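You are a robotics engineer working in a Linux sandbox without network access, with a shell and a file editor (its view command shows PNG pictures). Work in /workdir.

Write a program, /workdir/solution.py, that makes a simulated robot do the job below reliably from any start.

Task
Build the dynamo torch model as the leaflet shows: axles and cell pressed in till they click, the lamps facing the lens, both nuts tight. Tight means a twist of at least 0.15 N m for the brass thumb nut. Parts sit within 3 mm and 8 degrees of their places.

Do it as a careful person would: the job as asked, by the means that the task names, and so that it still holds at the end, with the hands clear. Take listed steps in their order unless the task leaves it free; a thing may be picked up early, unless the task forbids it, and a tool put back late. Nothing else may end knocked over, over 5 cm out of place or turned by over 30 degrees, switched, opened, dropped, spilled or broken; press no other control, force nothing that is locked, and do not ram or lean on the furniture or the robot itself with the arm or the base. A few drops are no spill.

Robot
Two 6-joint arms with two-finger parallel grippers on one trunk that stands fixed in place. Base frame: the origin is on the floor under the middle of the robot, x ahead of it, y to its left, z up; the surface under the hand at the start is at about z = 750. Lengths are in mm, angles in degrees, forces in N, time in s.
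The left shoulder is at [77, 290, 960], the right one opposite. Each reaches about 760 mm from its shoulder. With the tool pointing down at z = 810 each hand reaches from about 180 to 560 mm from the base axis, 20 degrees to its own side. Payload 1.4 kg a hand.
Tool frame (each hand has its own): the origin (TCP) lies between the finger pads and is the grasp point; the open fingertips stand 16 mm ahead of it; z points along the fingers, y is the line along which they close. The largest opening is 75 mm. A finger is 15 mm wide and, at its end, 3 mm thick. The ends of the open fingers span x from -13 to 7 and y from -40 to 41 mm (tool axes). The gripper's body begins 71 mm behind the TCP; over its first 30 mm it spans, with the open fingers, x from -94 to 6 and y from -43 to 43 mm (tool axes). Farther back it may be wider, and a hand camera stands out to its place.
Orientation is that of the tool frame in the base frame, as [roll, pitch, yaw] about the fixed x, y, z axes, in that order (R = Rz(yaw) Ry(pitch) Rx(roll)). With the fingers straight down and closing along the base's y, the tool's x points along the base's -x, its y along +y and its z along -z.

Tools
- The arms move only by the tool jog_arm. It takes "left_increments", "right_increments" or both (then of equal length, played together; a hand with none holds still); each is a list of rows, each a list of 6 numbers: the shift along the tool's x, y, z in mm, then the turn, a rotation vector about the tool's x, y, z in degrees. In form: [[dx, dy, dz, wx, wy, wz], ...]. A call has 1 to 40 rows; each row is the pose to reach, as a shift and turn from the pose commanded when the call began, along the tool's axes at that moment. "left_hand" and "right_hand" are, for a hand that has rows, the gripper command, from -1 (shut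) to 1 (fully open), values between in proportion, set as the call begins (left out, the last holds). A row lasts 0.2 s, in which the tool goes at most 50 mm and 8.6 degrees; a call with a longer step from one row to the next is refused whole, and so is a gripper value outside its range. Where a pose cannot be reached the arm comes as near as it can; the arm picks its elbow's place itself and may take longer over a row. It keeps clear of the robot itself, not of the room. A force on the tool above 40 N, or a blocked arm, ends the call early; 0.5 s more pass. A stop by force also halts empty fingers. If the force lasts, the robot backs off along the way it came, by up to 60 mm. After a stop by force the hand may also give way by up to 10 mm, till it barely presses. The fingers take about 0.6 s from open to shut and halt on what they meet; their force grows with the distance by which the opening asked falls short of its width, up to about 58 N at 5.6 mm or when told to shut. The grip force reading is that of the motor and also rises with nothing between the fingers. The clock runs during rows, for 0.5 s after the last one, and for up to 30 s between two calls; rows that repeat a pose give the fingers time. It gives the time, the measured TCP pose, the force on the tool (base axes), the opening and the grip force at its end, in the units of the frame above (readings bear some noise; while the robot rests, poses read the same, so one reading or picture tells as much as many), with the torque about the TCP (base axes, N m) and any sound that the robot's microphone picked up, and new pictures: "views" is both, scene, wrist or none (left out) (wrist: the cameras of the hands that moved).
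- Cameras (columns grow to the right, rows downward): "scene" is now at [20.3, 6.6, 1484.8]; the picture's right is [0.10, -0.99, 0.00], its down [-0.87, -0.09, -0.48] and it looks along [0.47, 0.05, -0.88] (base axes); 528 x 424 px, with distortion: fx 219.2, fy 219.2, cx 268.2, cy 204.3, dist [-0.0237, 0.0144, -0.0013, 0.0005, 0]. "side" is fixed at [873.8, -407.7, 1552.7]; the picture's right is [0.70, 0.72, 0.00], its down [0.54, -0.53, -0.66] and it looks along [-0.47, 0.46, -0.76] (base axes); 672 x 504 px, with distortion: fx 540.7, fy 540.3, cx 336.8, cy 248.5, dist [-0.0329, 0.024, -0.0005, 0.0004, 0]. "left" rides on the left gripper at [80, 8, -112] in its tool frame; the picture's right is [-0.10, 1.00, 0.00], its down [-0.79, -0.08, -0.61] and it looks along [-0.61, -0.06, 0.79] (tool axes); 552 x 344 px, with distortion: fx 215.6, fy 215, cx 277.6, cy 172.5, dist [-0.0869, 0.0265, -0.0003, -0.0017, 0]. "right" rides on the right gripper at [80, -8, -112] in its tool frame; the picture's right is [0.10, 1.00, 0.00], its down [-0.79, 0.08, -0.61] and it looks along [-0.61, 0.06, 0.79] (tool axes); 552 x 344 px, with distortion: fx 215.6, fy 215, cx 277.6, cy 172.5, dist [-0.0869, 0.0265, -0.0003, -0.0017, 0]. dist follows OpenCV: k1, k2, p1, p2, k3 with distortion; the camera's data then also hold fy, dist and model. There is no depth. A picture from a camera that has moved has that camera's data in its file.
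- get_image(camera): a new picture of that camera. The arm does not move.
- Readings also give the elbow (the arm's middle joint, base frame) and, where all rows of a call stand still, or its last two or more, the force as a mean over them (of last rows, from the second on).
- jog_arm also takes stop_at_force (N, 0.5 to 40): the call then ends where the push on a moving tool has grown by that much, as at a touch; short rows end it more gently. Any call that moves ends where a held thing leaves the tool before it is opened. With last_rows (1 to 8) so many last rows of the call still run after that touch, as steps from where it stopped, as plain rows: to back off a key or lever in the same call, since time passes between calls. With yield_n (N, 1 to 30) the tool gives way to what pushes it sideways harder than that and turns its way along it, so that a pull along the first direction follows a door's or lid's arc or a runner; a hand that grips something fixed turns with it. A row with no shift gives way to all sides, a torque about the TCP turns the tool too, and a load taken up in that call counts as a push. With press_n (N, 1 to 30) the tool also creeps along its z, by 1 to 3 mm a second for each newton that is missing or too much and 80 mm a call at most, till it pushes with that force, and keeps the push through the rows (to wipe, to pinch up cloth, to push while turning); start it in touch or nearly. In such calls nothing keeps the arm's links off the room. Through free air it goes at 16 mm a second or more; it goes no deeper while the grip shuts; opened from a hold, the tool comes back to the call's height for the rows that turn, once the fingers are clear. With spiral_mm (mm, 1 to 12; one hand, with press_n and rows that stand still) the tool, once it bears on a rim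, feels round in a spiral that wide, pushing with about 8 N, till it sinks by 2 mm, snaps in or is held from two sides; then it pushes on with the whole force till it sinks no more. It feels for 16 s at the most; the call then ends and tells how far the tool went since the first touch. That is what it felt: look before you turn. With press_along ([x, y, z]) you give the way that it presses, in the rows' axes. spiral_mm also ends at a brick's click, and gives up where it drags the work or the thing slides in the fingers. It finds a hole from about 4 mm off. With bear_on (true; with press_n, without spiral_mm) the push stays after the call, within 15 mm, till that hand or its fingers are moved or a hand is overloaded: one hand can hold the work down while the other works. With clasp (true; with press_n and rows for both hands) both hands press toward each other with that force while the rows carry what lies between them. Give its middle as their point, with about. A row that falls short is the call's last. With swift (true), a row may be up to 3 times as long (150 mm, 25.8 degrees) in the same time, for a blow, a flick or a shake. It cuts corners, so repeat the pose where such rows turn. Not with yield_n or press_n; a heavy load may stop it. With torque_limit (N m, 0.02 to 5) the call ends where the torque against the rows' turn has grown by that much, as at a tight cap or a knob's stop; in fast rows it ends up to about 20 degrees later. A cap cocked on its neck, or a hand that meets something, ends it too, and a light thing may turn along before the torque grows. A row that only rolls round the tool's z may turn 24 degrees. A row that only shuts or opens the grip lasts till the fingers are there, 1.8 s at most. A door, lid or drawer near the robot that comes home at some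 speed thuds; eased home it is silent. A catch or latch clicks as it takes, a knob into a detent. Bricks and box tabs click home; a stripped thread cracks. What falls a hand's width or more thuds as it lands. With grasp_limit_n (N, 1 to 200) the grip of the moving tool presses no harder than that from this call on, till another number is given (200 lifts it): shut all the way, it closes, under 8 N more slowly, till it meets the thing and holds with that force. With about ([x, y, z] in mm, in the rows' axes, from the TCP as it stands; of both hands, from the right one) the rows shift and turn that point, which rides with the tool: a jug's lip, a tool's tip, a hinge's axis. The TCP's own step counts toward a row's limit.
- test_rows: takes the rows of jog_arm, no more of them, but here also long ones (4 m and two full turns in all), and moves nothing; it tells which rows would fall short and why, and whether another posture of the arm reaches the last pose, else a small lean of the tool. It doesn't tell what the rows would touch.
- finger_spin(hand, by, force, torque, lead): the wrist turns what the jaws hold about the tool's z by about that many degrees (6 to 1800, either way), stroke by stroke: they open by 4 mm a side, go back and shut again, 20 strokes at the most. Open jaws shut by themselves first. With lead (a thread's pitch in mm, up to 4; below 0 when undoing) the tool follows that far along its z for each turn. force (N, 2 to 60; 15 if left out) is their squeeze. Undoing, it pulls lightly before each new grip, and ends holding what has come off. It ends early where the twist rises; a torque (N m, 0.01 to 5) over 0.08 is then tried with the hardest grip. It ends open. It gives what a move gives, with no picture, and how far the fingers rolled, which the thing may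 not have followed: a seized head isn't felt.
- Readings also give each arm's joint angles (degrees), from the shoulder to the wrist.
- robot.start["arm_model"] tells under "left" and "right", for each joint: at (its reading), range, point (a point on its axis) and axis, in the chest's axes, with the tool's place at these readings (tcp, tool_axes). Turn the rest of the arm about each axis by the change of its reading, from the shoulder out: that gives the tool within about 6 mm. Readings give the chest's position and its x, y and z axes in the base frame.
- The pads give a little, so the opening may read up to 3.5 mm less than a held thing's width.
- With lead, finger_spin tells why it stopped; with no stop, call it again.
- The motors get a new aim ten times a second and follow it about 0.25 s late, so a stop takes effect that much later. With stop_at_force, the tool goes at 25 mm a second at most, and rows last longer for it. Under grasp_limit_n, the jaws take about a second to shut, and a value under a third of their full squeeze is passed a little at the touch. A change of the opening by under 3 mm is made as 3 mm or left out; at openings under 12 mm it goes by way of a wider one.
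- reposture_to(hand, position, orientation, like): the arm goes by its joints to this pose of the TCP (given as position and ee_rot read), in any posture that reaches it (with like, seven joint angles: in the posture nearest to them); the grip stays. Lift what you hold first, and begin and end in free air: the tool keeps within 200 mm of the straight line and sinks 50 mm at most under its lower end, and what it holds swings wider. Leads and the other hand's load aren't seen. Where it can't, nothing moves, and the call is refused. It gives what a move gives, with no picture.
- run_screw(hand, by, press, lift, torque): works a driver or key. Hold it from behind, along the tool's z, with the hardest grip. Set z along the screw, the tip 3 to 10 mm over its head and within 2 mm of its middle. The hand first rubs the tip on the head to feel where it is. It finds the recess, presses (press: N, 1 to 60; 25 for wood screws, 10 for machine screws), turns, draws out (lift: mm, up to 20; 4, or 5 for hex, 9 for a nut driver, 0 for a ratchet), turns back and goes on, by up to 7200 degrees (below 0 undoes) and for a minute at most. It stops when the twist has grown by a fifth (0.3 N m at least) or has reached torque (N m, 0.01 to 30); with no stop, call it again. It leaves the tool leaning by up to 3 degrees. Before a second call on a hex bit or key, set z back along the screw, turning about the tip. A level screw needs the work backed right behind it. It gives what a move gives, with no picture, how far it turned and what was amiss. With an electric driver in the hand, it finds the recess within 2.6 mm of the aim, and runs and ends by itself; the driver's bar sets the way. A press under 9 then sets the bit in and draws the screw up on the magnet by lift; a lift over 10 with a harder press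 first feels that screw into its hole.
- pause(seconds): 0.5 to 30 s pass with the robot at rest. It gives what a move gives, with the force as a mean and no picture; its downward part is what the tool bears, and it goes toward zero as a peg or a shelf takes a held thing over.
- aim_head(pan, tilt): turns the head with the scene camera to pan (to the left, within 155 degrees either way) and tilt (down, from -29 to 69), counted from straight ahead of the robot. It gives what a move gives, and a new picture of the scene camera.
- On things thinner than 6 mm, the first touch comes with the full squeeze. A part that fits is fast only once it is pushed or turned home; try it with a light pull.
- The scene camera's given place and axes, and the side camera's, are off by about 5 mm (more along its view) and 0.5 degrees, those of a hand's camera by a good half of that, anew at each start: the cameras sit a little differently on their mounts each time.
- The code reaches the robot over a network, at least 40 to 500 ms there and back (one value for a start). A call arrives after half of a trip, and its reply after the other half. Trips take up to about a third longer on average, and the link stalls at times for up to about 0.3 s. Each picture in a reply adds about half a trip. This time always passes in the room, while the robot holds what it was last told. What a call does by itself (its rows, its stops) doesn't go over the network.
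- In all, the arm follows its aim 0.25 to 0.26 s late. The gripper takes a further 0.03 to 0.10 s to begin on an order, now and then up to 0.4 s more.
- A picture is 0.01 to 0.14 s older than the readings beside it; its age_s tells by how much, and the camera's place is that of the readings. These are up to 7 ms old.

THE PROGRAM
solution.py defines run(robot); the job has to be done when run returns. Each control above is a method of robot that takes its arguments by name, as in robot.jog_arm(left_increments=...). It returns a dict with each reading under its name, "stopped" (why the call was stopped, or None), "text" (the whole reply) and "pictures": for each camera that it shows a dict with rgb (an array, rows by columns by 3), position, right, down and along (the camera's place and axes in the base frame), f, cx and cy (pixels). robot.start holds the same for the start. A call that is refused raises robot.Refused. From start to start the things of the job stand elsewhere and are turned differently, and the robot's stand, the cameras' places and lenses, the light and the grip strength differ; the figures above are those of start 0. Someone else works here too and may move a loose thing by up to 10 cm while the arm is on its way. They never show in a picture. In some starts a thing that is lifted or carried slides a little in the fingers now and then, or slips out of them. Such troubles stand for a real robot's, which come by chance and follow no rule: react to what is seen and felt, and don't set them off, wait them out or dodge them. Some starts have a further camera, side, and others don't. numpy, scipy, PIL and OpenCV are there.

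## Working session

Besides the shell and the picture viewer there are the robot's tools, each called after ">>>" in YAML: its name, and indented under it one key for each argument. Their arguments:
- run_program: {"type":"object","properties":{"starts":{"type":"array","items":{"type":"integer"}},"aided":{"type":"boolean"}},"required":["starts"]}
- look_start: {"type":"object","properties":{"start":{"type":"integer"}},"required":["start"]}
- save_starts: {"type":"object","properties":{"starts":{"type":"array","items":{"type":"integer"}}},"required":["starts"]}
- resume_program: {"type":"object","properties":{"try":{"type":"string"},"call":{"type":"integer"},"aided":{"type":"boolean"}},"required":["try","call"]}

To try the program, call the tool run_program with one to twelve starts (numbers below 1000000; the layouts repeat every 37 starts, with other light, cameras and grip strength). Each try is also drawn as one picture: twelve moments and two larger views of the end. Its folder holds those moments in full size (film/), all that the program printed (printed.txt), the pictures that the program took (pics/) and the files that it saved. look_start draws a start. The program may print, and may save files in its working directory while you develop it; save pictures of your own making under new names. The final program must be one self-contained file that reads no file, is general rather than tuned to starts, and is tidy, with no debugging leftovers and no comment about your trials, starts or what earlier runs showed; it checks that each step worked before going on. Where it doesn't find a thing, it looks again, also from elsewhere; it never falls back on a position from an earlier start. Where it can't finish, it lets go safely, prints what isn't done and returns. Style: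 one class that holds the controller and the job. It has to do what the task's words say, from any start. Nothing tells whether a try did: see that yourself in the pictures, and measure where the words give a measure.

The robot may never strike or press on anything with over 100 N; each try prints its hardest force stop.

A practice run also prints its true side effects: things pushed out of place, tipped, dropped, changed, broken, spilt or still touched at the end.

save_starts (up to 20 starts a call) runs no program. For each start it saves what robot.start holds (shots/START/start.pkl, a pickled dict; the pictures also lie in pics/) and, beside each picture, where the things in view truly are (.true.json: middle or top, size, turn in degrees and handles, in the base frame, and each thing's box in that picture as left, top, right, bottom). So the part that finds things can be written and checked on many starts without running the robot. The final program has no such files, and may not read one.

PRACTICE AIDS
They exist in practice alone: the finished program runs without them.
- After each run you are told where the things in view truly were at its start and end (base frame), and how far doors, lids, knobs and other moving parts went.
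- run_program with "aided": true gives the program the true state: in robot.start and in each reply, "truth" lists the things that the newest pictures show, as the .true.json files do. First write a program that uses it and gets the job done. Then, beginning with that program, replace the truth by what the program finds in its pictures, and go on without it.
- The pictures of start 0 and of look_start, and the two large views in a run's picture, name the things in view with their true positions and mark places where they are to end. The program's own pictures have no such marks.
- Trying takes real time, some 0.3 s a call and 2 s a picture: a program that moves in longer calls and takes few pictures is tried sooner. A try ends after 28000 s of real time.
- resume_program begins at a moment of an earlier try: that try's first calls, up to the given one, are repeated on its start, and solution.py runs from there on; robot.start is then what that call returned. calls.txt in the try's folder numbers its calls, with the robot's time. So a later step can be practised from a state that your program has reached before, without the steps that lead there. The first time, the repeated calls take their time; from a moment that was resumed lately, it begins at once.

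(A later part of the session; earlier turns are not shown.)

View /workdir/v/m.png

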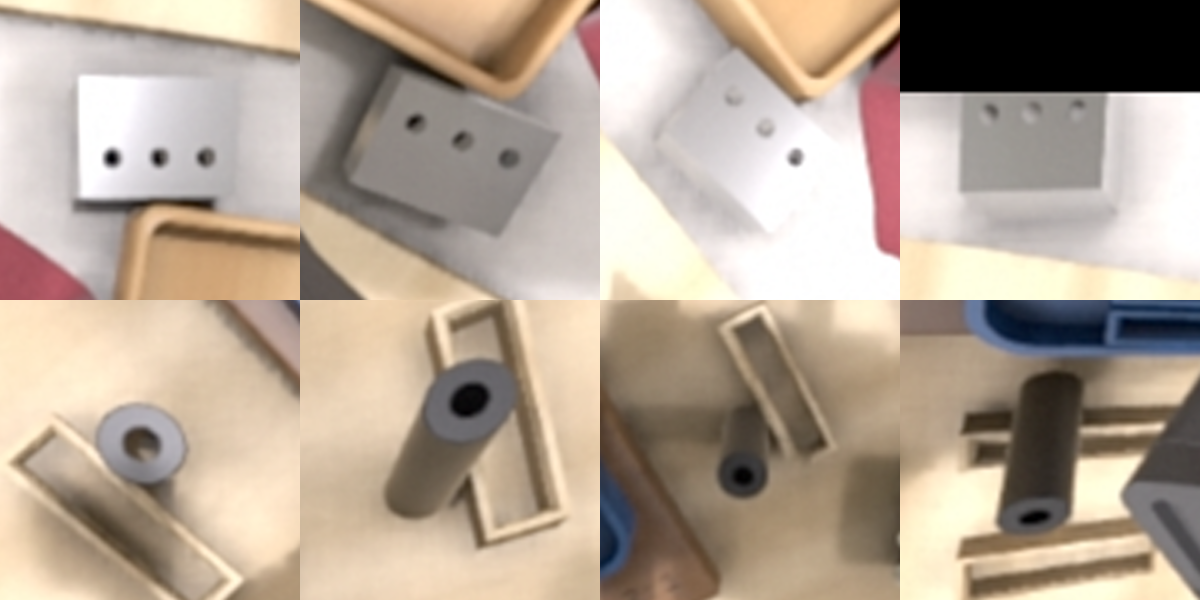

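```bash
cd /workdir && wc -l src/*.py && diff -r src src_057 && echo same && cat src/i_stock.py
```

```text
   246 src/a_geometry.py
   154 src/b_arm.py
   116 src/c_fit.py
   210 src/d_models.py
    64 src/e_find.py
   101 src/f_space.py
   273 src/g_parts.py
   123 src/g_plan.py
   376 src/h_robot.py
   163 src/i_stock.py
   494 src/j_job.py
    82 src/k_main.py
     3 src/z_note.py
  2405 total
same
    # ------------------------------------------------------------ finding the parts

    def ground(self, below=0.0):
        """The height of what loose parts can lie on; a fallen one may rest on fitted parts, up to a height."""
        fitted = [item for part in self.parts if part.step is not None for item in placed(part.kind.shape, part.pose)
                  if corners_of(*item)[:, 2].max() < below]
        return height_map(placed(BOARD[:1], self.board) + placed(CASE[:2], self.case) + fitted)

    def around(self, part, reach=90):
        return near(self.solids(part), carry(part.pose, part.kind.middle), part.kind.radius + reach)

    def missing(self, kind=None):
        return [part for part in self.parts if part.pose is None and (kind is None or part.kind is kind)]

    def nearer_hand(self, point):
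        """The hand that reaches a point more easily; the other one gets out of its way."""
        hand = min(HANDS, key=lambda h: length(self.arms[h].chain.points[0] - point))
        self.make_way(hand)
        return hand

    def make_way(self, hand):
        """Parks the other arm."""
        for other in HANDS:
            if other != hand and length(gap(self.park_pose(other), self.tool(other))[:3]) > 30:
                self.travel(other, self.park_pose(other))

    def take_stock(self, views):
        """Finds the missing parts: first those that wait in holders, then the loose ones."""
        for kind, holder in HOLDERS:
            pose = self.board @ holder
            middle = carry(pose, kind.middle)
            if self.missing(kind) and not any(part.pose is not None and length(gap(part.pose, pose)[:2]) < 10
                                              for part in self.parts):
                fit = refine(nearest_views(views, middle, 4), kind, pose, near(self.solids(), middle, kind.radius + 90),
                             (2, 2, 0.3, 1, 1, 1))
                self.note("holder", kind=kind, fit=fit, pose=pose)
                if fit.merit > DOUBTFUL:
                    self.missing(kind)[0].pose = fit.pose
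        self.map_room()
        self.locate(views)
        if any(part.last is not None for part in self.missing()):
            self.locate(views, on_top=True)
        self.map_room()

    def locate(self, views, on_top=False):
        """Looks for the missing parts in the pictures, and takes a closer look at what is in doubt."""
        ground, furniture = self.ground(2000 * on_top), self.furniture()
        if on_top:
            grid = carry(self.case, make_grid((0, 10), (155, 88), 3))
        else:
            grid = carry(self.board, make_grid((15, 8), (219, 450), 3))
        grid[..., 2] = height_at(ground, grid)
        strange, colour = evidence(views, self.solids() + furniture + placed([TABLE], self.board), grid, on_top)
        strange *= height_at(height_map(furniture[:-1]), grid) <= TABLE_TOP
        for kind in SEARCH_ORDER:
            for part in self.missing(kind):
                taken = height_map([item for other in self.parts if other.pose is not None and other.hand is None
                                    and not (on_top and other.step) for item in placed(other.kind.shape, other.pose)])
                fits = []
                for place in likely_places(kind, strange * (height_at(taken, grid, 9) <= TABLE_TOP), colour, grid, 6):
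                    fits.append(recognise(views, kind, place, self.solids(), ground))
                    if fits[-1].merit > SURE:
                        break
                fits.sort(key=lambda fit: -fit.merit)
                self.note("found", kind=kind, fits=fits)
                for fit in fits[:3]:
                    if 0.2 < fit.merit <= SURE:
                        fit = self.inspect(kind, fit.pose)
                    if fit.merit > DOUBTFUL:
                        self.adopt(part, fit, fit.level and fit.lead > 1)
                        break

    def adopt(self, part, fit, checked):
        part.pose, part.level, part.certain, part.checked = fit.pose, fit.level, fit.lead > 0.7, checked

    def close_ups(self, hand, kind, pose, around, count, earlier=()):
        """More pictures of a part from close by and from different sides."""
        views, faces = list(earlier), pose[:3, :3] @ kind.marks[0].normal if kind.marks else None
        for _ in range(count):
            for distance in (195, 230, 270, 320):
                view = self.look_at(hand, carry(pose, kind.middle), distance, views, faces, around)
                if view is not None:
                    views.append(view)
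                    break
        return views

    def inspect(self, kind, pose, part=None):
        """The fit of a part in close pictures."""
        middle = carry(pose, kind.middle)
        ground, around = self.ground(middle[2]), near(self.solids(part), middle, kind.radius + 90)
        views = self.close_ups(self.nearer_hand(middle), kind, pose, around, 3)
        fit = measure(views, kind, pose, around, ground)
        if fit.merit < SURE:
            place = np.r_[middle[:2], height_at(ground, middle)]
            fit = max(fit, recognise(views, kind, place, around, ground), key=lambda f: f.rank)
        if fit.merit > DOUBTFUL and fit.lead < 1:
            views = self.close_ups(self.nearer_hand(middle), kind, fit.pose, around, 3, views)
            fit = measure(views, kind, fit.pose, around, ground)
        self.note("inspected", kind=kind, fit=fit, views=views, around=around)
        return fit

    def lose(self, part):
        part.pose, part.last = None, carry(part.pose, part.kind.middle)
        self.map_room()

    def update_stock(self, kind):
        """Makes sure where all parts of a kind are: looks closely, then round the last known place, then everywhere."""
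        for wide in (False, True, None):
            for part in self.parts:
                part.inspected = part.kind is kind and part.pose is not None and not part.checked
                if part.inspected:
                    fit = self.inspect(kind, part.pose, part)
                    self.adopt(part, fit, True)
                    if fit.merit < DOUBTFUL:
                        self.lose(part)
            self.map_room()
            lost, views = [part.last for part in self.missing(kind) if part.last is not None], []
            if not self.missing(kind):
                return
            for hand in HANDS if wide else ():
                self.make_way(hand)
                views += self.survey(hand, self.spots(hand))
            for place in lost if wide is False else ():
                spots = np.vstack([self.spots(hand) for hand in HANDS])
                distances = length((spots - place)[:, :2])
                views += self.survey(self.nearer_hand(place), spots[distances < max(125, distances.min() + 75)])
            if views:
                self.take_stock(views)
        raise Setback(f"the {kind.name} was not found")

    def move_case(self, pose):
        for part in self.parts:
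            if part.step is not None:
                part.pose = pose @ inverse(self.case) @ part.pose
        self.case = pose

    def check_case(self, view, spans=(6, 4, 3, 2, 2)):
        """Corrects the case's pose by one picture."""
        level = flat(*self.case[:2, 3], BOARD_TOP, heading(self.case[:, 0]))
        shape = CASE + [solid for part in self.parts if part.step is not None
                        for solid in rebased(part.kind.shape, inverse(self.case) @ part.pose)]
        fit = fit_shape([view], shape, level, (spans[0], spans[0], 1, 0.2, 0.2, 2), placed(BOARD, self.board), spans)
        self.note("case", fit=fit, view=view, shape=shape, change=gap(fit.pose, self.case))
        self.case_lost = fit.share < 0.35
        if self.case_lost:
            raise Setback("the case is no longer where it was")
        self.move_case(fit.pose)

    def find_case_again(self):
        """Finds the case with the head camera, and then more exactly with a hand's."""
        self.map_room()
        for hand in HANDS:
            self.travel(hand, self.park_pose(hand))
        pose = self.overview()[0]
        self.move_case(pose @ flat(0, 0, 0, 180) @ frame((0, -24.8, 0)) if pose[:3, 0] @ self.case[:3, 0] < 0 else pose)
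        self.map_room()
        middle = carry(self.case, FLOOR * Z)
        view = self.look_at(self.nearer_hand(middle), middle, 290)
        if view is None:
            raise Setback("the case is out of sight")
        self.check_case(view, (12, 8, 6, 4, 3, 2, 2))
        self.map_room()
```

```bash
cd /workdir && cat src/k_main.py
```

```text
    # ------------------------------------------------------------ the job

    def prepare(self):
        self.take_stock(self.get_bearings())

    def fit_part(self, step):
        """Does one step of the leaflet, from whatever state an earlier try has left."""
        if self.case_lost:
            self.find_case_again()
        for _ in range(4):
            if step.part is None:
                if not any(arm.part for arm in self.arms.values()):
                    self.update_stock(step.kind)
                way = self.plan(step)
                if way.part.hand is None:
                    self.pick(way)
                if way.seats:
                    self.insert(way, step)
                else:
                    self.set_down(way)
        if step.part is None:
            raise Setback(f"the {step.kind.name} did not get to its seat")
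        self.check_seated(step)
        if step.kind is NUT:
            self.tighten(step)
        step.done = True

    def draw_back(self):
        """Takes the hands clear of whatever they touch."""
        for hand, arm in self.arms.items():
            if arm.part is not None:
                arm.part.failures += 1
            if self.tool(hand)[2, 3] < 900:
                self.ease(hand)
                if arm.part is None:
                    self.set_jaws(hand, max(self.opening(hand) + 4, 16))
                self.rise(hand, 30)
        if self.case is not None:
            self.map_room()

    def persist(self, action, *arguments):
        """Tries an action again and again, in ever more varied ways; tells whether it worked.

        A refused call and a fit or plan without a solution count as setbacks, too.
        """
        for self.setbacks in range(14):
            try:
                if self.setbacks:
                    self.draw_back()
                action(*arguments)
                return True
            except (Setback, self.robot.Refused, ValueError) as trouble:
                print(f"Setback: {trouble}")
                self.note("setback", trouble=trouble)
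        return False

    def clear_hands(self):
        """Sets down what is still held and parks both arms."""
        for hand, arm in self.arms.items():
            if arm.part is not None:
                self.set_down(self.way_out(arm.part))
        for hand in HANDS if self.case is not None else ():
            self.travel(hand, self.park_pose(hand))

    def way_out(self, part):
        """The best move that sets a held part down anywhere."""
        poses, start = [self.resting_place(part.kind) for _ in range(40)], self.held(part)
        ways = [link(part.kind, start, self.rate_rest(part.kind, pose)) for pose in poses if pose is not None]
        way = max(ways, key=lambda way: way.merit, default=None)
        if way is None or way.merit == -np.inf:
            raise Setback(f"no room to set the {part.kind.name} down")
        way.part = part
        return way

    def build(self):
        if self.persist(self.prepare):
            for step in self.steps:
                if not self.persist(self.fit_part, step):
                    break
        self.persist(self.clear_hands)
        undone = [step.kind.name for step in self.steps if not step.done]
        print("Not done: " + ", ".join(undone) if undone else "The torch is built.")
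```

```bash
cd /workdir && cat src/j_job.py
```

```text
    # ------------------------------------------------------------ planning moves

    def rate(self, kind, pose, lift, seating=False):
        """For each hand and each grip on a part in a pose: its merit, and the variant of the pose that it takes."""
        variants, daring = variants_of(kind, pose), 0.6 * min(self.setbacks, 4 if seating else 8)
        merits = np.array([rate_grips(arm, self.maps, kind, variants, lift, seating, daring)
                           for arm in self.arms.values()])
        for size in ((2, len(variants), 1), (2, 1, merits.shape[2])):
            merits += self.dice.normal(size=size) * min(self.setbacks, 4) / 8
        return Record(pose=pose, merits=merits.max(1), variants=variants, choices=merits.argmax(1))

    def held(self, part):
        """The rating of a part that is in a hand: only that grip will do."""
        start = self.rate(part.kind, part.pose, 50)
        start.merits[:] = -np.inf
        start.merits[HANDS.index(part.hand), part.way.index] = 2
        return start

    def rate_rest(self, kind, pose):
        """The rating of a resting place; a round part may roll away from one where it lies on its side."""
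        rest = self.rate(kind, pose, 40)
        rest.merits -= 0.8 * (kind.round and abs(pose[2, 2]) < 0.9)
        return rest

    def resting_place(self, kind):
        """A random pose in which a part could be set down on a free patch of the board, if there is room for it."""
        axes = turn(Z * self.dice.uniform(0, 360)) @ self.dice.choice(kind.rests)
        offsets = (kind.points - kind.middle) @ axes.T
        spots = make_grid((7, 0), (150, 360), 10).reshape(-1, 3) - offsets[:, 2].min() * Z
        spots = carry(self.board, spots[(np.abs(spots[:, :2] - (7, 0)) + 0.6 * kind.radius < (160, 368)).all(1)])
        reaches = np.array([length((spots - arm.chain.points[0])[:, :2]) for arm in self.arms.values()])
        handy = (np.abs(reaches - 330) < 130).any(0)
        free = (height_at(self.maps, spots[:, None] + offsets, 8 if kind.radius > 40 else 16) < BOARD_TOP + 1).all(1)
        return frame(self.dice.choice(spots[handy & free]) - axes @ kind.middle, axes) if (handy & free).any() else None

    def stations(self, part, start, seat, direct):
        """The resting places on the least risky way from a start to the seat; none where the direct move is best."""
        kind, poses, rests, best = part.kind, part.stations, [], []
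        for batch in range(12):
            if risk(direct) < 2.7 or np.isinf(start.merits).all():
                break
            poses = poses + [self.resting_place(kind) for _ in range(20)]
            rests, poses = rests + [self.rate_rest(kind, pose) for pose in poses if pose is not None], []
            total, best = safest_way(kind, start, rests, seat, direct)
            if total < 4.5 + 1.5 * batch:
                break
        return best

    def plan(self, step):
        """The next move that brings a part to a step's seat, or to where it can be taken in a better way."""
        kind, options = step.kind, []
        parts = [part for part in self.parts if part.kind is kind and part.step is None]
        for part in [part for part in parts if part.hand] or parts:
            self.map_room(part)
            start = self.held(part) if part.hand else self.rate(kind, part.pose, 50)
            seat = self.rate(kind, self.case @ step.seat, step.travel + 15, seating=True)
            if np.isinf(start.merits).all() and self.setbacks > 1 and kind.round and kind.radius < 20:
                start = self.rate(kind, frame(carry(part.pose, kind.middle) - kind.middle), 50)
                part.level = part.certain = False
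            steady = part.level and (part.pose[2, 2] if kind is NUT else np.abs(part.pose[2, :3]).max()) > 0.95
            doubt = 3 * (not steady) + 3 * part.failures + 9 * (not part.certain)
            options.append((link(kind, start, seat).merit - doubt, part, start, seat))
        for direct, part, start, seat in sorted(options, key=lambda option: -option[0]):
            self.map_room(part)
            rests = self.stations(part, start, seat, direct)
            way = link(kind, start, (rests + [seat])[0])
            way.part, way.seats, part.stations = part, not rests, [rest.pose for rest in rests[1:]]
            self.note("plan", way=way, direct=direct, rests=rests)
            if way.merit > -np.inf:
                return way
        for part in parts:
            part.checked = bool(part.hand)
        raise Setback(f"no way to move the {kind.name}")

    # ------------------------------------------------------------ taking and leaving parts

    def sight(self, part, view):
        """How far a part has to be moved to fit one picture, which tells little of a lens's place along its edge."""
        kind, around = part.kind, self.around(part)
        offsets = make_grid((0, 0), (6, 6), 1).reshape(-1, 3)
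        scores = scan([view], kind.shape, part.pose, offsets, around, 1.5) - 0.015 * length(offsets)
        pose = shifted(part.pose, offsets[scores.argmax()])
        fit = refine([view], kind, pose, around, (3, 3, 0.01, 0.01, 0.01, 0.3 if kind.radius < 50 else 2), (3, 2, 2, 2))
        self.note("sight", part=part, fit=fit, view=view, around=around)
        edge = np.cross(part.pose[:3, 0], Z) * (kind is LENS)
        fit.pose = shifted(fit.pose, 0.6 * gap(part.pose, fit.pose)[:3] @ edge * edge)
        inspected, part.inspected = part.inspected, False
        close = length(gap(fit.pose, part.pose)[:2]) < 3.5
        if (fit.merit < 0.15 and self.setbacks % 3 != 2) if inspected else (fit.merit < 0.4 or not close):
            raise Setback(f"the {kind.name} is no longer where it was")
        return fit.pose @ inverse(part.pose) if close and fit.merit > 0.3 else np.eye(4)

    def pick(self, way):
        """Takes a part and lifts it; by the robot's stand, which overhangs the table, the hand moves at a slant."""
        hand, part, grips = way.hand, way.part, grips_of(way.part.kind)
        part.width, part.checked, grip = grips.widths[way.index], False, grips.poses[way.index]
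        self.map_room()
        self.make_way(hand)
        self.set_jaws(hand, part.width + JAW_ROOM)
        tips, points = carry(way.start @ grip, hand_points(part.width)[0]), carry(part.pose, part.kind.points)
        height = points[:, 2].max() - tips[:, 2].min() + 18
        up = Z + 0.7 * X * (height_at(self.maps, np.vstack([tips, points]), 6).max() > STAND.high[2] - 8)
        across = (way.start @ grip)[:3, 1]
        back = (up - up @ across * across) / (1 - across[2] ** 2)
        self.travel(hand, shifted(way.start @ grip, height * back))
        part.pose = self.sight(part, self.look(hand)) @ way.start
        tool = part.pose @ grip
        self.glide(hand, shifted(tool, (height - 12) * back))
        self.settle(hand, shifted(tool, (height - 12) * back), 1.2, 5)
        self.glide(hand, tool, stop_at_force=25)
        self.settle(hand, tool)
        slip = gap(inverse(self.tool(hand)) @ part.pose, inverse(grip)) * (1, 0, 1, 0, 1, 0)
        self.set_jaws(hand, 0)
        self.note("closed", way=way)
        if not -4 < self.opening(hand) - part.width < 2:
            self.set_jaws(hand, part.width + JAW_ROOM)
            self.rise(hand, 25, back)
            raise Setback(f"the {part.kind.name} was not caught")
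        self.arms[hand].part, part.hand, part.way, part.grip = part, hand, way, nudge(inverse(grip), slip)
        part.checked, part.failures = True, 0
        self.map_room()
        self.rise(hand, 25, up)

    def check_grip(self, hand, view):
        """Measures how the part sits in the fingers; tells whether it has slid so far that this is in doubt."""
        part, tool = self.arms[hand].part, self.tool(hand)
        pinch, axes = tool @ frame((0, 0, 10)), np.kron(np.eye(2), tool[:3, :3])
        shape, view.solids = rebased(part.kind.shape, inverse(pinch) @ tool @ part.grip), []

        def fit_within(play, spans, drop=0):
            spread = axes @ np.diag(np.square(play)) @ axes.T
            spread[5, 5] += 2 * (part.kind is LAMP_BOARD or part.kind is LENS)
            return fit_shape([view], shape, shifted(pinch, -drop * Z), spread, self.solids(), spans, pinch)

        fit = fit_within((1.5, 0.5, 0.3, 0.3, 0.5 if part.level else 4, 0.5), (5, 3, 2, 2))
        slid = max((fit_within((3, 0.5, 3, 0.3, 5, 0.5), (8, 5, 3, 2, 2), drop) for drop in (0, 6)),
                   key=lambda f: f.share)
        self.note("grip", fit=fit, slid=slid, view=view, shape=shape, pinch=pinch)
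        if slid.share > fit.share + 0.2:
            fit = slid
        part.grip = inverse(tool) @ fit.pose @ inverse(pinch) @ tool @ part.grip
        view.solids = placed(part.kind.shape, tool @ part.grip)
        return fit is slid and length(gap(fit.pose, pinch)) > 7

    def release(self, hand, pose):
        """Lets go of the held part, which rests in a pose, and draws the hand up."""
        arm, part = self.arms[hand], self.arms[hand].part
        self.ease(hand)
        part.pose, part.hand, part.failures, arm.part = pose, None, 0, None
        self.set_jaws(hand, part.width + RELEASE_ROOM)
        self.map_room()
        self.rise(hand, 45)

    def set_down(self, way):
        """Stands the held part on the board."""
        hand, part = way.hand, way.part
        self.make_way(hand)
        self.travel(hand, shifted(way.end @ inverse(part.grip), 20 * Z))
        self.check_grip(hand, self.look(hand))
        if self.sink(hand, way.end, 12)[2] > 10 + 5 * part.failures:
            raise Setback(f"the {part.kind.name} could not be set down")
        part.checked = False
        self.release(hand, way.end)

    # ------------------------------------------------------------ feeling a part into its seat

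    def offset(self, hand, seat):
        """How far the held part is from a seat."""
        return gap(self.tool(hand) @ self.arms[hand].part.grip, seat)

    def levers(self, hand):
        """The torque on each joint for a newton that pushes the held part up."""
        arm = self.arms[hand]
        tool, points, axes = forward(arm.chain, self.angles(hand))
        return np.cross(axes, (tool @ arm.part.grip)[:3, 3] - points)[:, 2] / 1000

    def load(self, hand):
        """The force with which the strained arm presses the held part down."""
        arm, levers = self.arms[hand], self.levers(hand)
        return levers @ (arm.idle - arm.lead) / (levers @ (levers / STIFFNESS))

    def steer(self, hand, step, push=0.0):
        """Nudges the held part, and presses it down harder by a force."""
        tool, grip = self.tool(hand), self.arms[hand].part.grip
        change = self.change_for(hand, gap(nudge(tool @ grip, step) @ inverse(grip), tool))
        self.turn_motors(hand, change - push * self.levers(hand) / STIFFNESS, rows=2)

    def sink(self, hand, goal, depth=3, force=3.0):
        """Lowers the held part to a depth under a pose, or till it lands with a force; returns how far off it is."""
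        after, stuck = self.offset(hand, goal), False
        for _ in range(40):
            if after[2] <= -depth or stuck and self.load(hand) > force + (after[2] > 2.5):
                self.note("landed", hand=hand)
                return after
            before, free = after, self.load(hand) < 1.5
            way = np.clip(before[2] - 7, 2, 6 if free else 2.5)
            if stuck and (before[2] < 2.5 or not free):
                self.steer(hand, 0 * UP_WAY, 0.6 * force)
            else:
                self.steer(hand, -way * UP_WAY - 0.7 * free * before * SIDE_WAYS)
            after = self.offset(hand, goal)
            stuck = before[2] - after[2] < 0.7
            if before[2] - after[2] > 0.6 * way and after[2] > 1:
                self.arms[hand].idle = self.arms[hand].lead
        raise Setback(f"the {hand} arm cannot reach far enough down")

    def slide(self, hand, seat, rocks):
        """Pushes the held part down its guide till it stops; returns how far off its seat it is.

        The hand gives way to a firm guide, and keeps one that rocks upright.
        """
        arm, after, stuck = self.arms[hand], self.offset(hand, seat), False
        for _ in range(40):
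            if after[2] <= -7 or stuck and self.load(hand) > 3 + 2 * (after[2] > 2):
                break
            before, angles, load = after, self.angles(hand), self.load(hand)
            unloaded = angles + arm.lead - arm.idle + load * self.levers(hand) / STIFFNESS
            lag = gap(*forward(arm.chain, np.array([unloaded, angles]))[0])
            aside = 0.7 * (load < 2) * before[:2] if rocks else 0.4 * lag[:2]
            way = np.clip(before[2] / 2, 2.5, (4 if rocks else 6) if load < 2 else 2.5) * (not stuck)
            self.steer(hand, -way * UP_WAY - np.r_[aside, 0, 0.4 * before[3:]], 2 * stuck)
            after = self.offset(hand, seat)
            stuck = before[2] - after[2] < 0.7
        self.note("slid", offset=after, hand=hand)
        return after

    def wiggle(self, hand, twist):
        """Lifts the held part off an edge and lets it down again slowly, swinging it from side to side."""
        self.ease(hand, 6)
        tool, grip = self.tool(hand), self.arms[hand].part.grip
        swings = [swing * np.r_[way, 0, 0, 0, twist] for way in arc(4.5, 0, 400, 9) for swing in (1, 1, -1, -1)]
        steps = np.array(swings + [np.zeros(6)]) - np.outer(np.linspace(0, 8, 37), UP_WAY)
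        self.send(hand, self.motors_for(hand, [nudge(tool @ grip, step) @ inverse(grip) for step in steps]))

    def correct_grip(self, hand, height):
        """The held part has landed higher than it should: the camera took it for nearer than it is."""
        arm, tool = self.arms[hand], self.tool(hand)
        sight = unit((tool @ arm.part.grip)[:3, 3] - (tool @ arm.mount)[:3, 3])
        shift = -height * (sight * sight[2] + 0.1 * Z) / (sight[2] ** 2 + 0.1)
        arm.part.grip = inverse(tool) @ shifted(tool @ arm.part.grip, shift)

    def misses(self, hand, step):
        """A cloud of the errors that the held part's place may have; they are greatest along the camera's sight."""
        arm, tool = self.arms[hand], self.tool(hand)
        sight = unit((tool @ arm.part.grip)[:3, 3] - (tool @ arm.mount)[:3, 3])
        guesses = GUESSES * (1, 1, 0, 0, 0, step.span > 0) * (0.9 + arm.part.failures / 3)
        for way in (sight[:2], 0.8 * (step.kind is LENS) * self.case[:2, 1]):
            guesses[:, :2] += np.outer(guesses[:, :2] @ way, way)
        return guesses

    def feel_in(self, hand, seat, lean, step, search, tries):
        """Feels the held part into its seat; from the rim it is lifted and tried at the likeliest place.

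        search tells how likely each error of its place still is, and how the arm drifts aside on its way down.
        Returns whether the part is home.
        """
        rim, scale = shifted(seat, lean + step.travel * Z), np.array([1, 1, 0, 0, 0, np.radians(step.span)])
        guesses, landings = self.misses(hand, step), 0
        catches = np.exp(-length(guesses[:, None] - guesses) ** 4)
        for count in range(tries):
            aim = guesses[np.argmax(catches @ search.chance)] / np.maximum(scale, 1e-6)
            lead = aim - search.drift
            miss = self.sink(hand, nudge(rim, lead), force=2.2 if step.rocks else 3.5) + lead
            self.note("peck", offset=miss, aim=aim)
            if miss[2] < (0.6 * count - 1 if step.click else -2.5):
                self.note("engaged", offset=miss, count=count)
                if self.push_home(hand, seat, step):
                    return True
            if miss[2] < 9 and (miss[2] > 0 if step.click else self.offset(hand, rim)[2] > -6):
                landings += 1
                self.correct_grip(hand, miss[2] / landings)
            search.chance *= 1 - (0.6 if step.rocks else 0.8) * np.exp(-length(guesses - miss * scale) ** 4)
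            search.drift[:2] = np.clip(search.drift + (miss - aim) / 2, -4, 4)[:2]
            self.ease(hand, max(11 - self.offset(hand, rim)[2], 5))
            if miss[2] > 9:
                break
        return False

    def click_in(self, hand, seat):
        """Pushes the held part down, ever harder, till it clicks."""
        seat = shifted(seat, self.offset(hand, seat)[:3] * (1, 1, 0))
        for _ in range(12):
            offset = self.offset(hand, seat)
            if self.clicked or offset[2] < -7 or max(self.load(hand), self.reply[hand + "_wrist_force"][2]) > 29:
                break
            self.steer(hand, -0.3 * offset * SIDE_WAYS, 3.5)
        self.note("clicked", offset=self.offset(hand, seat), hand=hand)
        if not self.clicked:
            self.turn_motors(hand, np.zeros(6), rows=3)
            self.ease(hand)
        return self.clicked

    def push_home(self, hand, seat, step):
        """Brings an engaged part to the end of its travel, past ledges and stop pins; tells whether it may be let go.

        A wheel that binds far down on its axle slides on by its own weight once the fingers open.
        """
        if step.click:
            return self.click_in(hand, seat)
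        height, spins = self.slide(hand, seat, step.rocks)[2], step.rocks and step.kind.round
        for count in range(2 if spins else 5):
            if 3 < height < step.travel - 5:
                if step.rocks:
                    self.straighten(hand, seat)
                if not spins and (count or not step.rocks):
                    self.wiggle(hand, 4 * step.rocks)
                height = self.slide(hand, seat, step.rocks)[2]
        return -6.5 < height <= (step.travel - 9 if spins else 1.6 if step.kind is NUT else 3)

    def straighten(self, hand, seat):
        """Brings an axle that rocks in its socket upright, by itself or by the held part on it."""
        self.ease(hand)
        for _ in range(4):
            offset = self.offset(hand, seat) * SIDE_WAYS
            if length(offset) > 1.2:
                self.steer(hand, -0.8 * offset)

    def look_with_case(self, views, view):
        """Adds a picture to earlier ones, which move along as it corrects the case's pose."""
        before = self.case
        self.check_case(view)
        for earlier in views:
            move_view(earlier, self.case @ inverse(before))
        views.append(view)

    def check_lean(self, hand, axle):
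        """Measures how an axle leans, as it can rock in its socket; returns the shift of its top."""
        views = []
        for _ in range(2):
            view = self.look_at(hand, carry(axle.pose, 54 * Z), 185, views, around=self.around(axle))
            if view is not None:
                self.look_with_case(views, view)
        upright, around = self.case @ axle.step.seat, self.around(axle)
        offsets = make_grid((0, 0), (10, 10), 1).reshape(-1, 3)
        scores = scan(views, AXLE_END, upright, offsets, around, 1.3)
        moves = length(offsets - carry(axle.pose, 54 * Z) + carry(upright, 54 * Z))
        tops = [offsets[np.argmax(scores - doubt * moves)] for doubt in (0.005, 0.04)]
        guesses = [nudge(upright, np.r_[0, 0, 0, np.degrees(np.cross(Z, top) / 54)]) for top in tops]
        fit = max((fit_shape(views, AXLE.shape, guess, (0.3, 0.3, 0.01, 2, 2, 0.01), around, (2, 2, 2))
                   for guess in guesses + [axle.pose]),
                  key=lambda f: f.share - 0.02 * length(carry(f.pose, 54 * Z) - carry(axle.pose, 54 * Z)))
        self.note("lean", fit=fit, views=views, around=around, axle=axle)
        axle.pose = fit.pose
        return (carry(axle.pose, 54 * Z) - carry(upright, 54 * Z)) * (1, 1, 0)

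    def insert(self, way, step):
        """Brings the held part over its seat, feels it in and lets go of it."""
        hand, part, place = way.hand, way.part, inverse(self.case) @ way.end
        search = Record(chance=np.ones(len(GUESSES)), drift=np.zeros(6))
        axles = [other.part for other in self.steps[:3] if step.rocks and length(gap(other.seat, step.seat)[:2]) < 1]
        self.make_way(hand)
        for tries in (2, 2, 2, 2) if step.rocks else (4, 4):
            lean = sum(self.check_lean(hand, axle) for axle in axles) + 0 * Z
            self.travel(hand, shifted(self.case @ place @ inverse(part.grip), (step.travel + 12) * Z))
            view = self.look(hand)
            if self.check_grip(hand, view):
                part.failures += 1
                raise Setback(f"the {part.kind.name} has slid in the fingers")
            self.check_case(view)
            seat, self.clicked = self.case @ place, False
            if joint_room(self.arms[hand].chain, self.arms[hand].errors, seat @ inverse(part.grip)) < 0.5:
                raise Setback(f"the seat is out of reach as the {part.kind.name} is held")
            if self.feel_in(hand, seat, lean, step, search, tries):
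                break
        else:
            raise Setback(f"the {part.kind.name} did not go in")
        self.note("pressed", miss=self.offset(hand, seat))
        if step.rocks or step.kind is AXLE:
            self.straighten(hand, shifted(seat, 0.7 * (not step.rocks) * self.offset(hand, seat)[:3]))
            self.note("straight", miss=self.offset(hand, seat))
        for axle in axles:
            axle.pose = self.case @ axle.step.seat
        part.step, step.part = step, part
        self.release(hand, self.case @ step.seat)

    def seated_fit(self, step, views):
        """The fit of a part at its seat; an oblong one may hang with one end on the rim."""
        kind, seat, around = step.kind, step.part.pose, self.around(step.part)
        fit = refine(views, kind, seat, around, (0.5, 0.5, 6, 1, 1, 2) if kind is not AXLE else (0.5, 0.5, 4, 3, 3, 2))
        along = np.eye(3)[np.abs(kind.points[:, :2]).max(0).argmax()]
        for side in (-1, 1) if step.span else ():
            tilt = np.degrees(side * step.travel / (2 * step.span)) * np.cross(along, Z)
            hung = refine(views, kind, seat @ frame(step.travel / 2 * Z + 5 * side * along, turn(tilt)), around,
                          (2, 2, 0.5, 1, 1, 1), (6, 4, 3, 2, 2))
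            self.note("hung", fit=fit, hung=hung)
            fit = hung if hung.merit > max(fit.merit + 0.1 * (len(views) - 3), 0.55) else fit
        return fit

    def check_seated(self, step):
        """Looks whether a part that was let go sits in its place; one that is not seen there is loose again."""
        part, kind, hand, views = step.part, step.kind, step.part.way.hand, []
        self.make_way(hand)
        if length(gap(self.tool(hand), part.pose)[:2]) < kind.radius + 40:
            self.look_with_case(views, self.look(hand))
        for count in (1 + (step.span > 0), 4):
            more = self.close_ups(hand, kind, part.pose, self.around(part), count - len(views), views)[len(views):]
            for view in more:
                self.look_with_case(views, view)
            fit = self.seated_fit(step, views)
            self.note("verify", part=part, fit=fit, view=(views or [None])[-1], around=self.around(part))
            if fit.merit > 0.55 and abs(gap(fit.pose, part.pose)[2]) < 2.5:
                return
        seat, part.step, step.part = part.pose, None, None
        if fit.merit > 0.55 and gap(fit.pose, seat)[2] > 3:
            part.pose = fit.pose
            raise Setback(f"the {kind.name} is not down in its seat")
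        self.lose(part)
        if views:
            self.locate(views)
        if part.pose is None:
            gone = fit.merit < 0.4 and len(views) > 2
        else:
            aside = length((carry(part.pose, kind.middle) - carry(seat, kind.middle))[:2])
            gone = abs(part.pose[2, 2]) < 0.95 or aside > 5
        if gone:
            raise Setback(f"the {kind.name} has left its seat")
        part.pose, part.step, part.checked, step.part = seat, step, True, part
        self.map_room()

    # ------------------------------------------------------------ tightening the nuts

    def plan_strokes(self, axis):
        """The hand and its poses, from the start of a stroke to its end, that turn a nut farthest at a time."""
        plans = []
        for hand, arm in self.arms.items():
            for pitch in (0, 8, -8, 16, -16, 24, -24, 32):
                grip = frame(11 * Z, turn(Y * pitch) @ DOWN) @ frame((0, 0, 3 - FINGERTIP))
                poses = axis @ frames(np.zeros(3), spin(Z, np.arange(0, -720, -5.0))) @ grip
                free = clearance(self.maps, arm.chain, poses[:72], hand_points(40), TIGHT) > 0
                for lift in (0, 30):
                    free &= joint_room(arm.chain, arm.errors, shifted(poses[:72], lift * Z)) > 4
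                first, count = longest_run(free)
                if count >= 8:
                    plans.append((min(count, 26) + count / 20 - abs(pitch) / 2, hand, poses[first:first + count]))
        if not plans:
            raise Setback("the nut is out of reach")
        return max(plans, key=lambda plan: plan[0])[1:]

    def swing(self, hand, poses, **options):
        arm = self.arms[hand]
        self.follow(hand, motor_angles(arm.chain, arm.errors, poses), **options)

    def twist(self, hand, axis):
        """The torque with which the hand turns clockwise about an upright axis."""
        lever = (self.tool(hand)[:3, 3] - axis[:3, 3]) / 1000
        return self.reply[hand + "_ft_torque"][2] + np.cross(lever, self.reply[hand + "_wrist_force"])[2]

    def wind_up(self, hand, axis):
        """Turns a nut that has come down on the cover on in small steps; returns the greatest twist that it held."""
        twists = [0.0, 0.0]
        while len(twists) < 22 and min(twists[-2:]) < AIMED_TWIST:
            tool = self.tool(hand)
            self.turn_motors(hand, self.change_for(hand, gap(nudge(tool, -2 * ROUND_WAY, axis[:3, 3]), tool)), rows=3)
            twists.append(self.twist(hand, axis))
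        self.note("twists", twists=twists)
        self.ease(hand)
        return np.minimum(twists[1:], twists[:-1]).max()

    def tighten(self, step):
        """Screws a nut down, stroke by stroke, till it holds the twist."""
        part, place = step.part, shifted(step.seat, -THREAD * Z)
        self.map_room(part)
        hand, poses = self.plan_strokes(self.case @ place)
        poses = inverse(self.case) @ poses
        self.map_room()
        self.make_way(hand)
        self.set_jaws(hand, 38)
        self.travel(hand, shifted(self.case @ poses[0], 30 * Z))
        self.check_case(self.look(hand))
        axis, poses, turned, down, twist = self.case @ place, self.case @ poses, 0, False, 0.0
        self.glide(hand, poses[0], stop_at_force=25)
        while twist < TIGHT_TWIST and turned < 4500:
            self.settle(hand, poses[0], 1.2, 1.5, 4)
            self.set_jaws(hand, 0)
            if not 20 < self.opening(hand) < 27:
                self.set_jaws(hand, 38)
                raise Setback("the nut was not caught")
            if down:
                twist, down, turned = self.wind_up(hand, axis), False, turned + 300
            else:
                self.swing(hand, shifted(poses, -2 * Z), torque_limit=0.25)
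                down, turned = bool(self.reply["stopped"]), turned + 5 * len(poses)
            self.set_jaws(hand, 38)
            if twist < TIGHT_TWIST:
                self.swing(hand, poses[length(turn_of(inverse(self.tool(hand)) @ poses)).argmin()::-1])
        part.pose = axis
        self.rise(hand, 45)
        view = self.look(hand)
        self.check_case(view)
        fit = refine([view], NUT, part.pose, self.around(part), (0.2, 0.2, 4, 0.1, 0.1, 1))
        self.note("verify", part=part, fit=fit, view=view, around=self.around(part))
        if twist < TIGHT_TWIST or fit.merit > 0.55 and gap(fit.pose, part.pose)[2] > 2.5:
            raise Setback("the nut is not tight")
```

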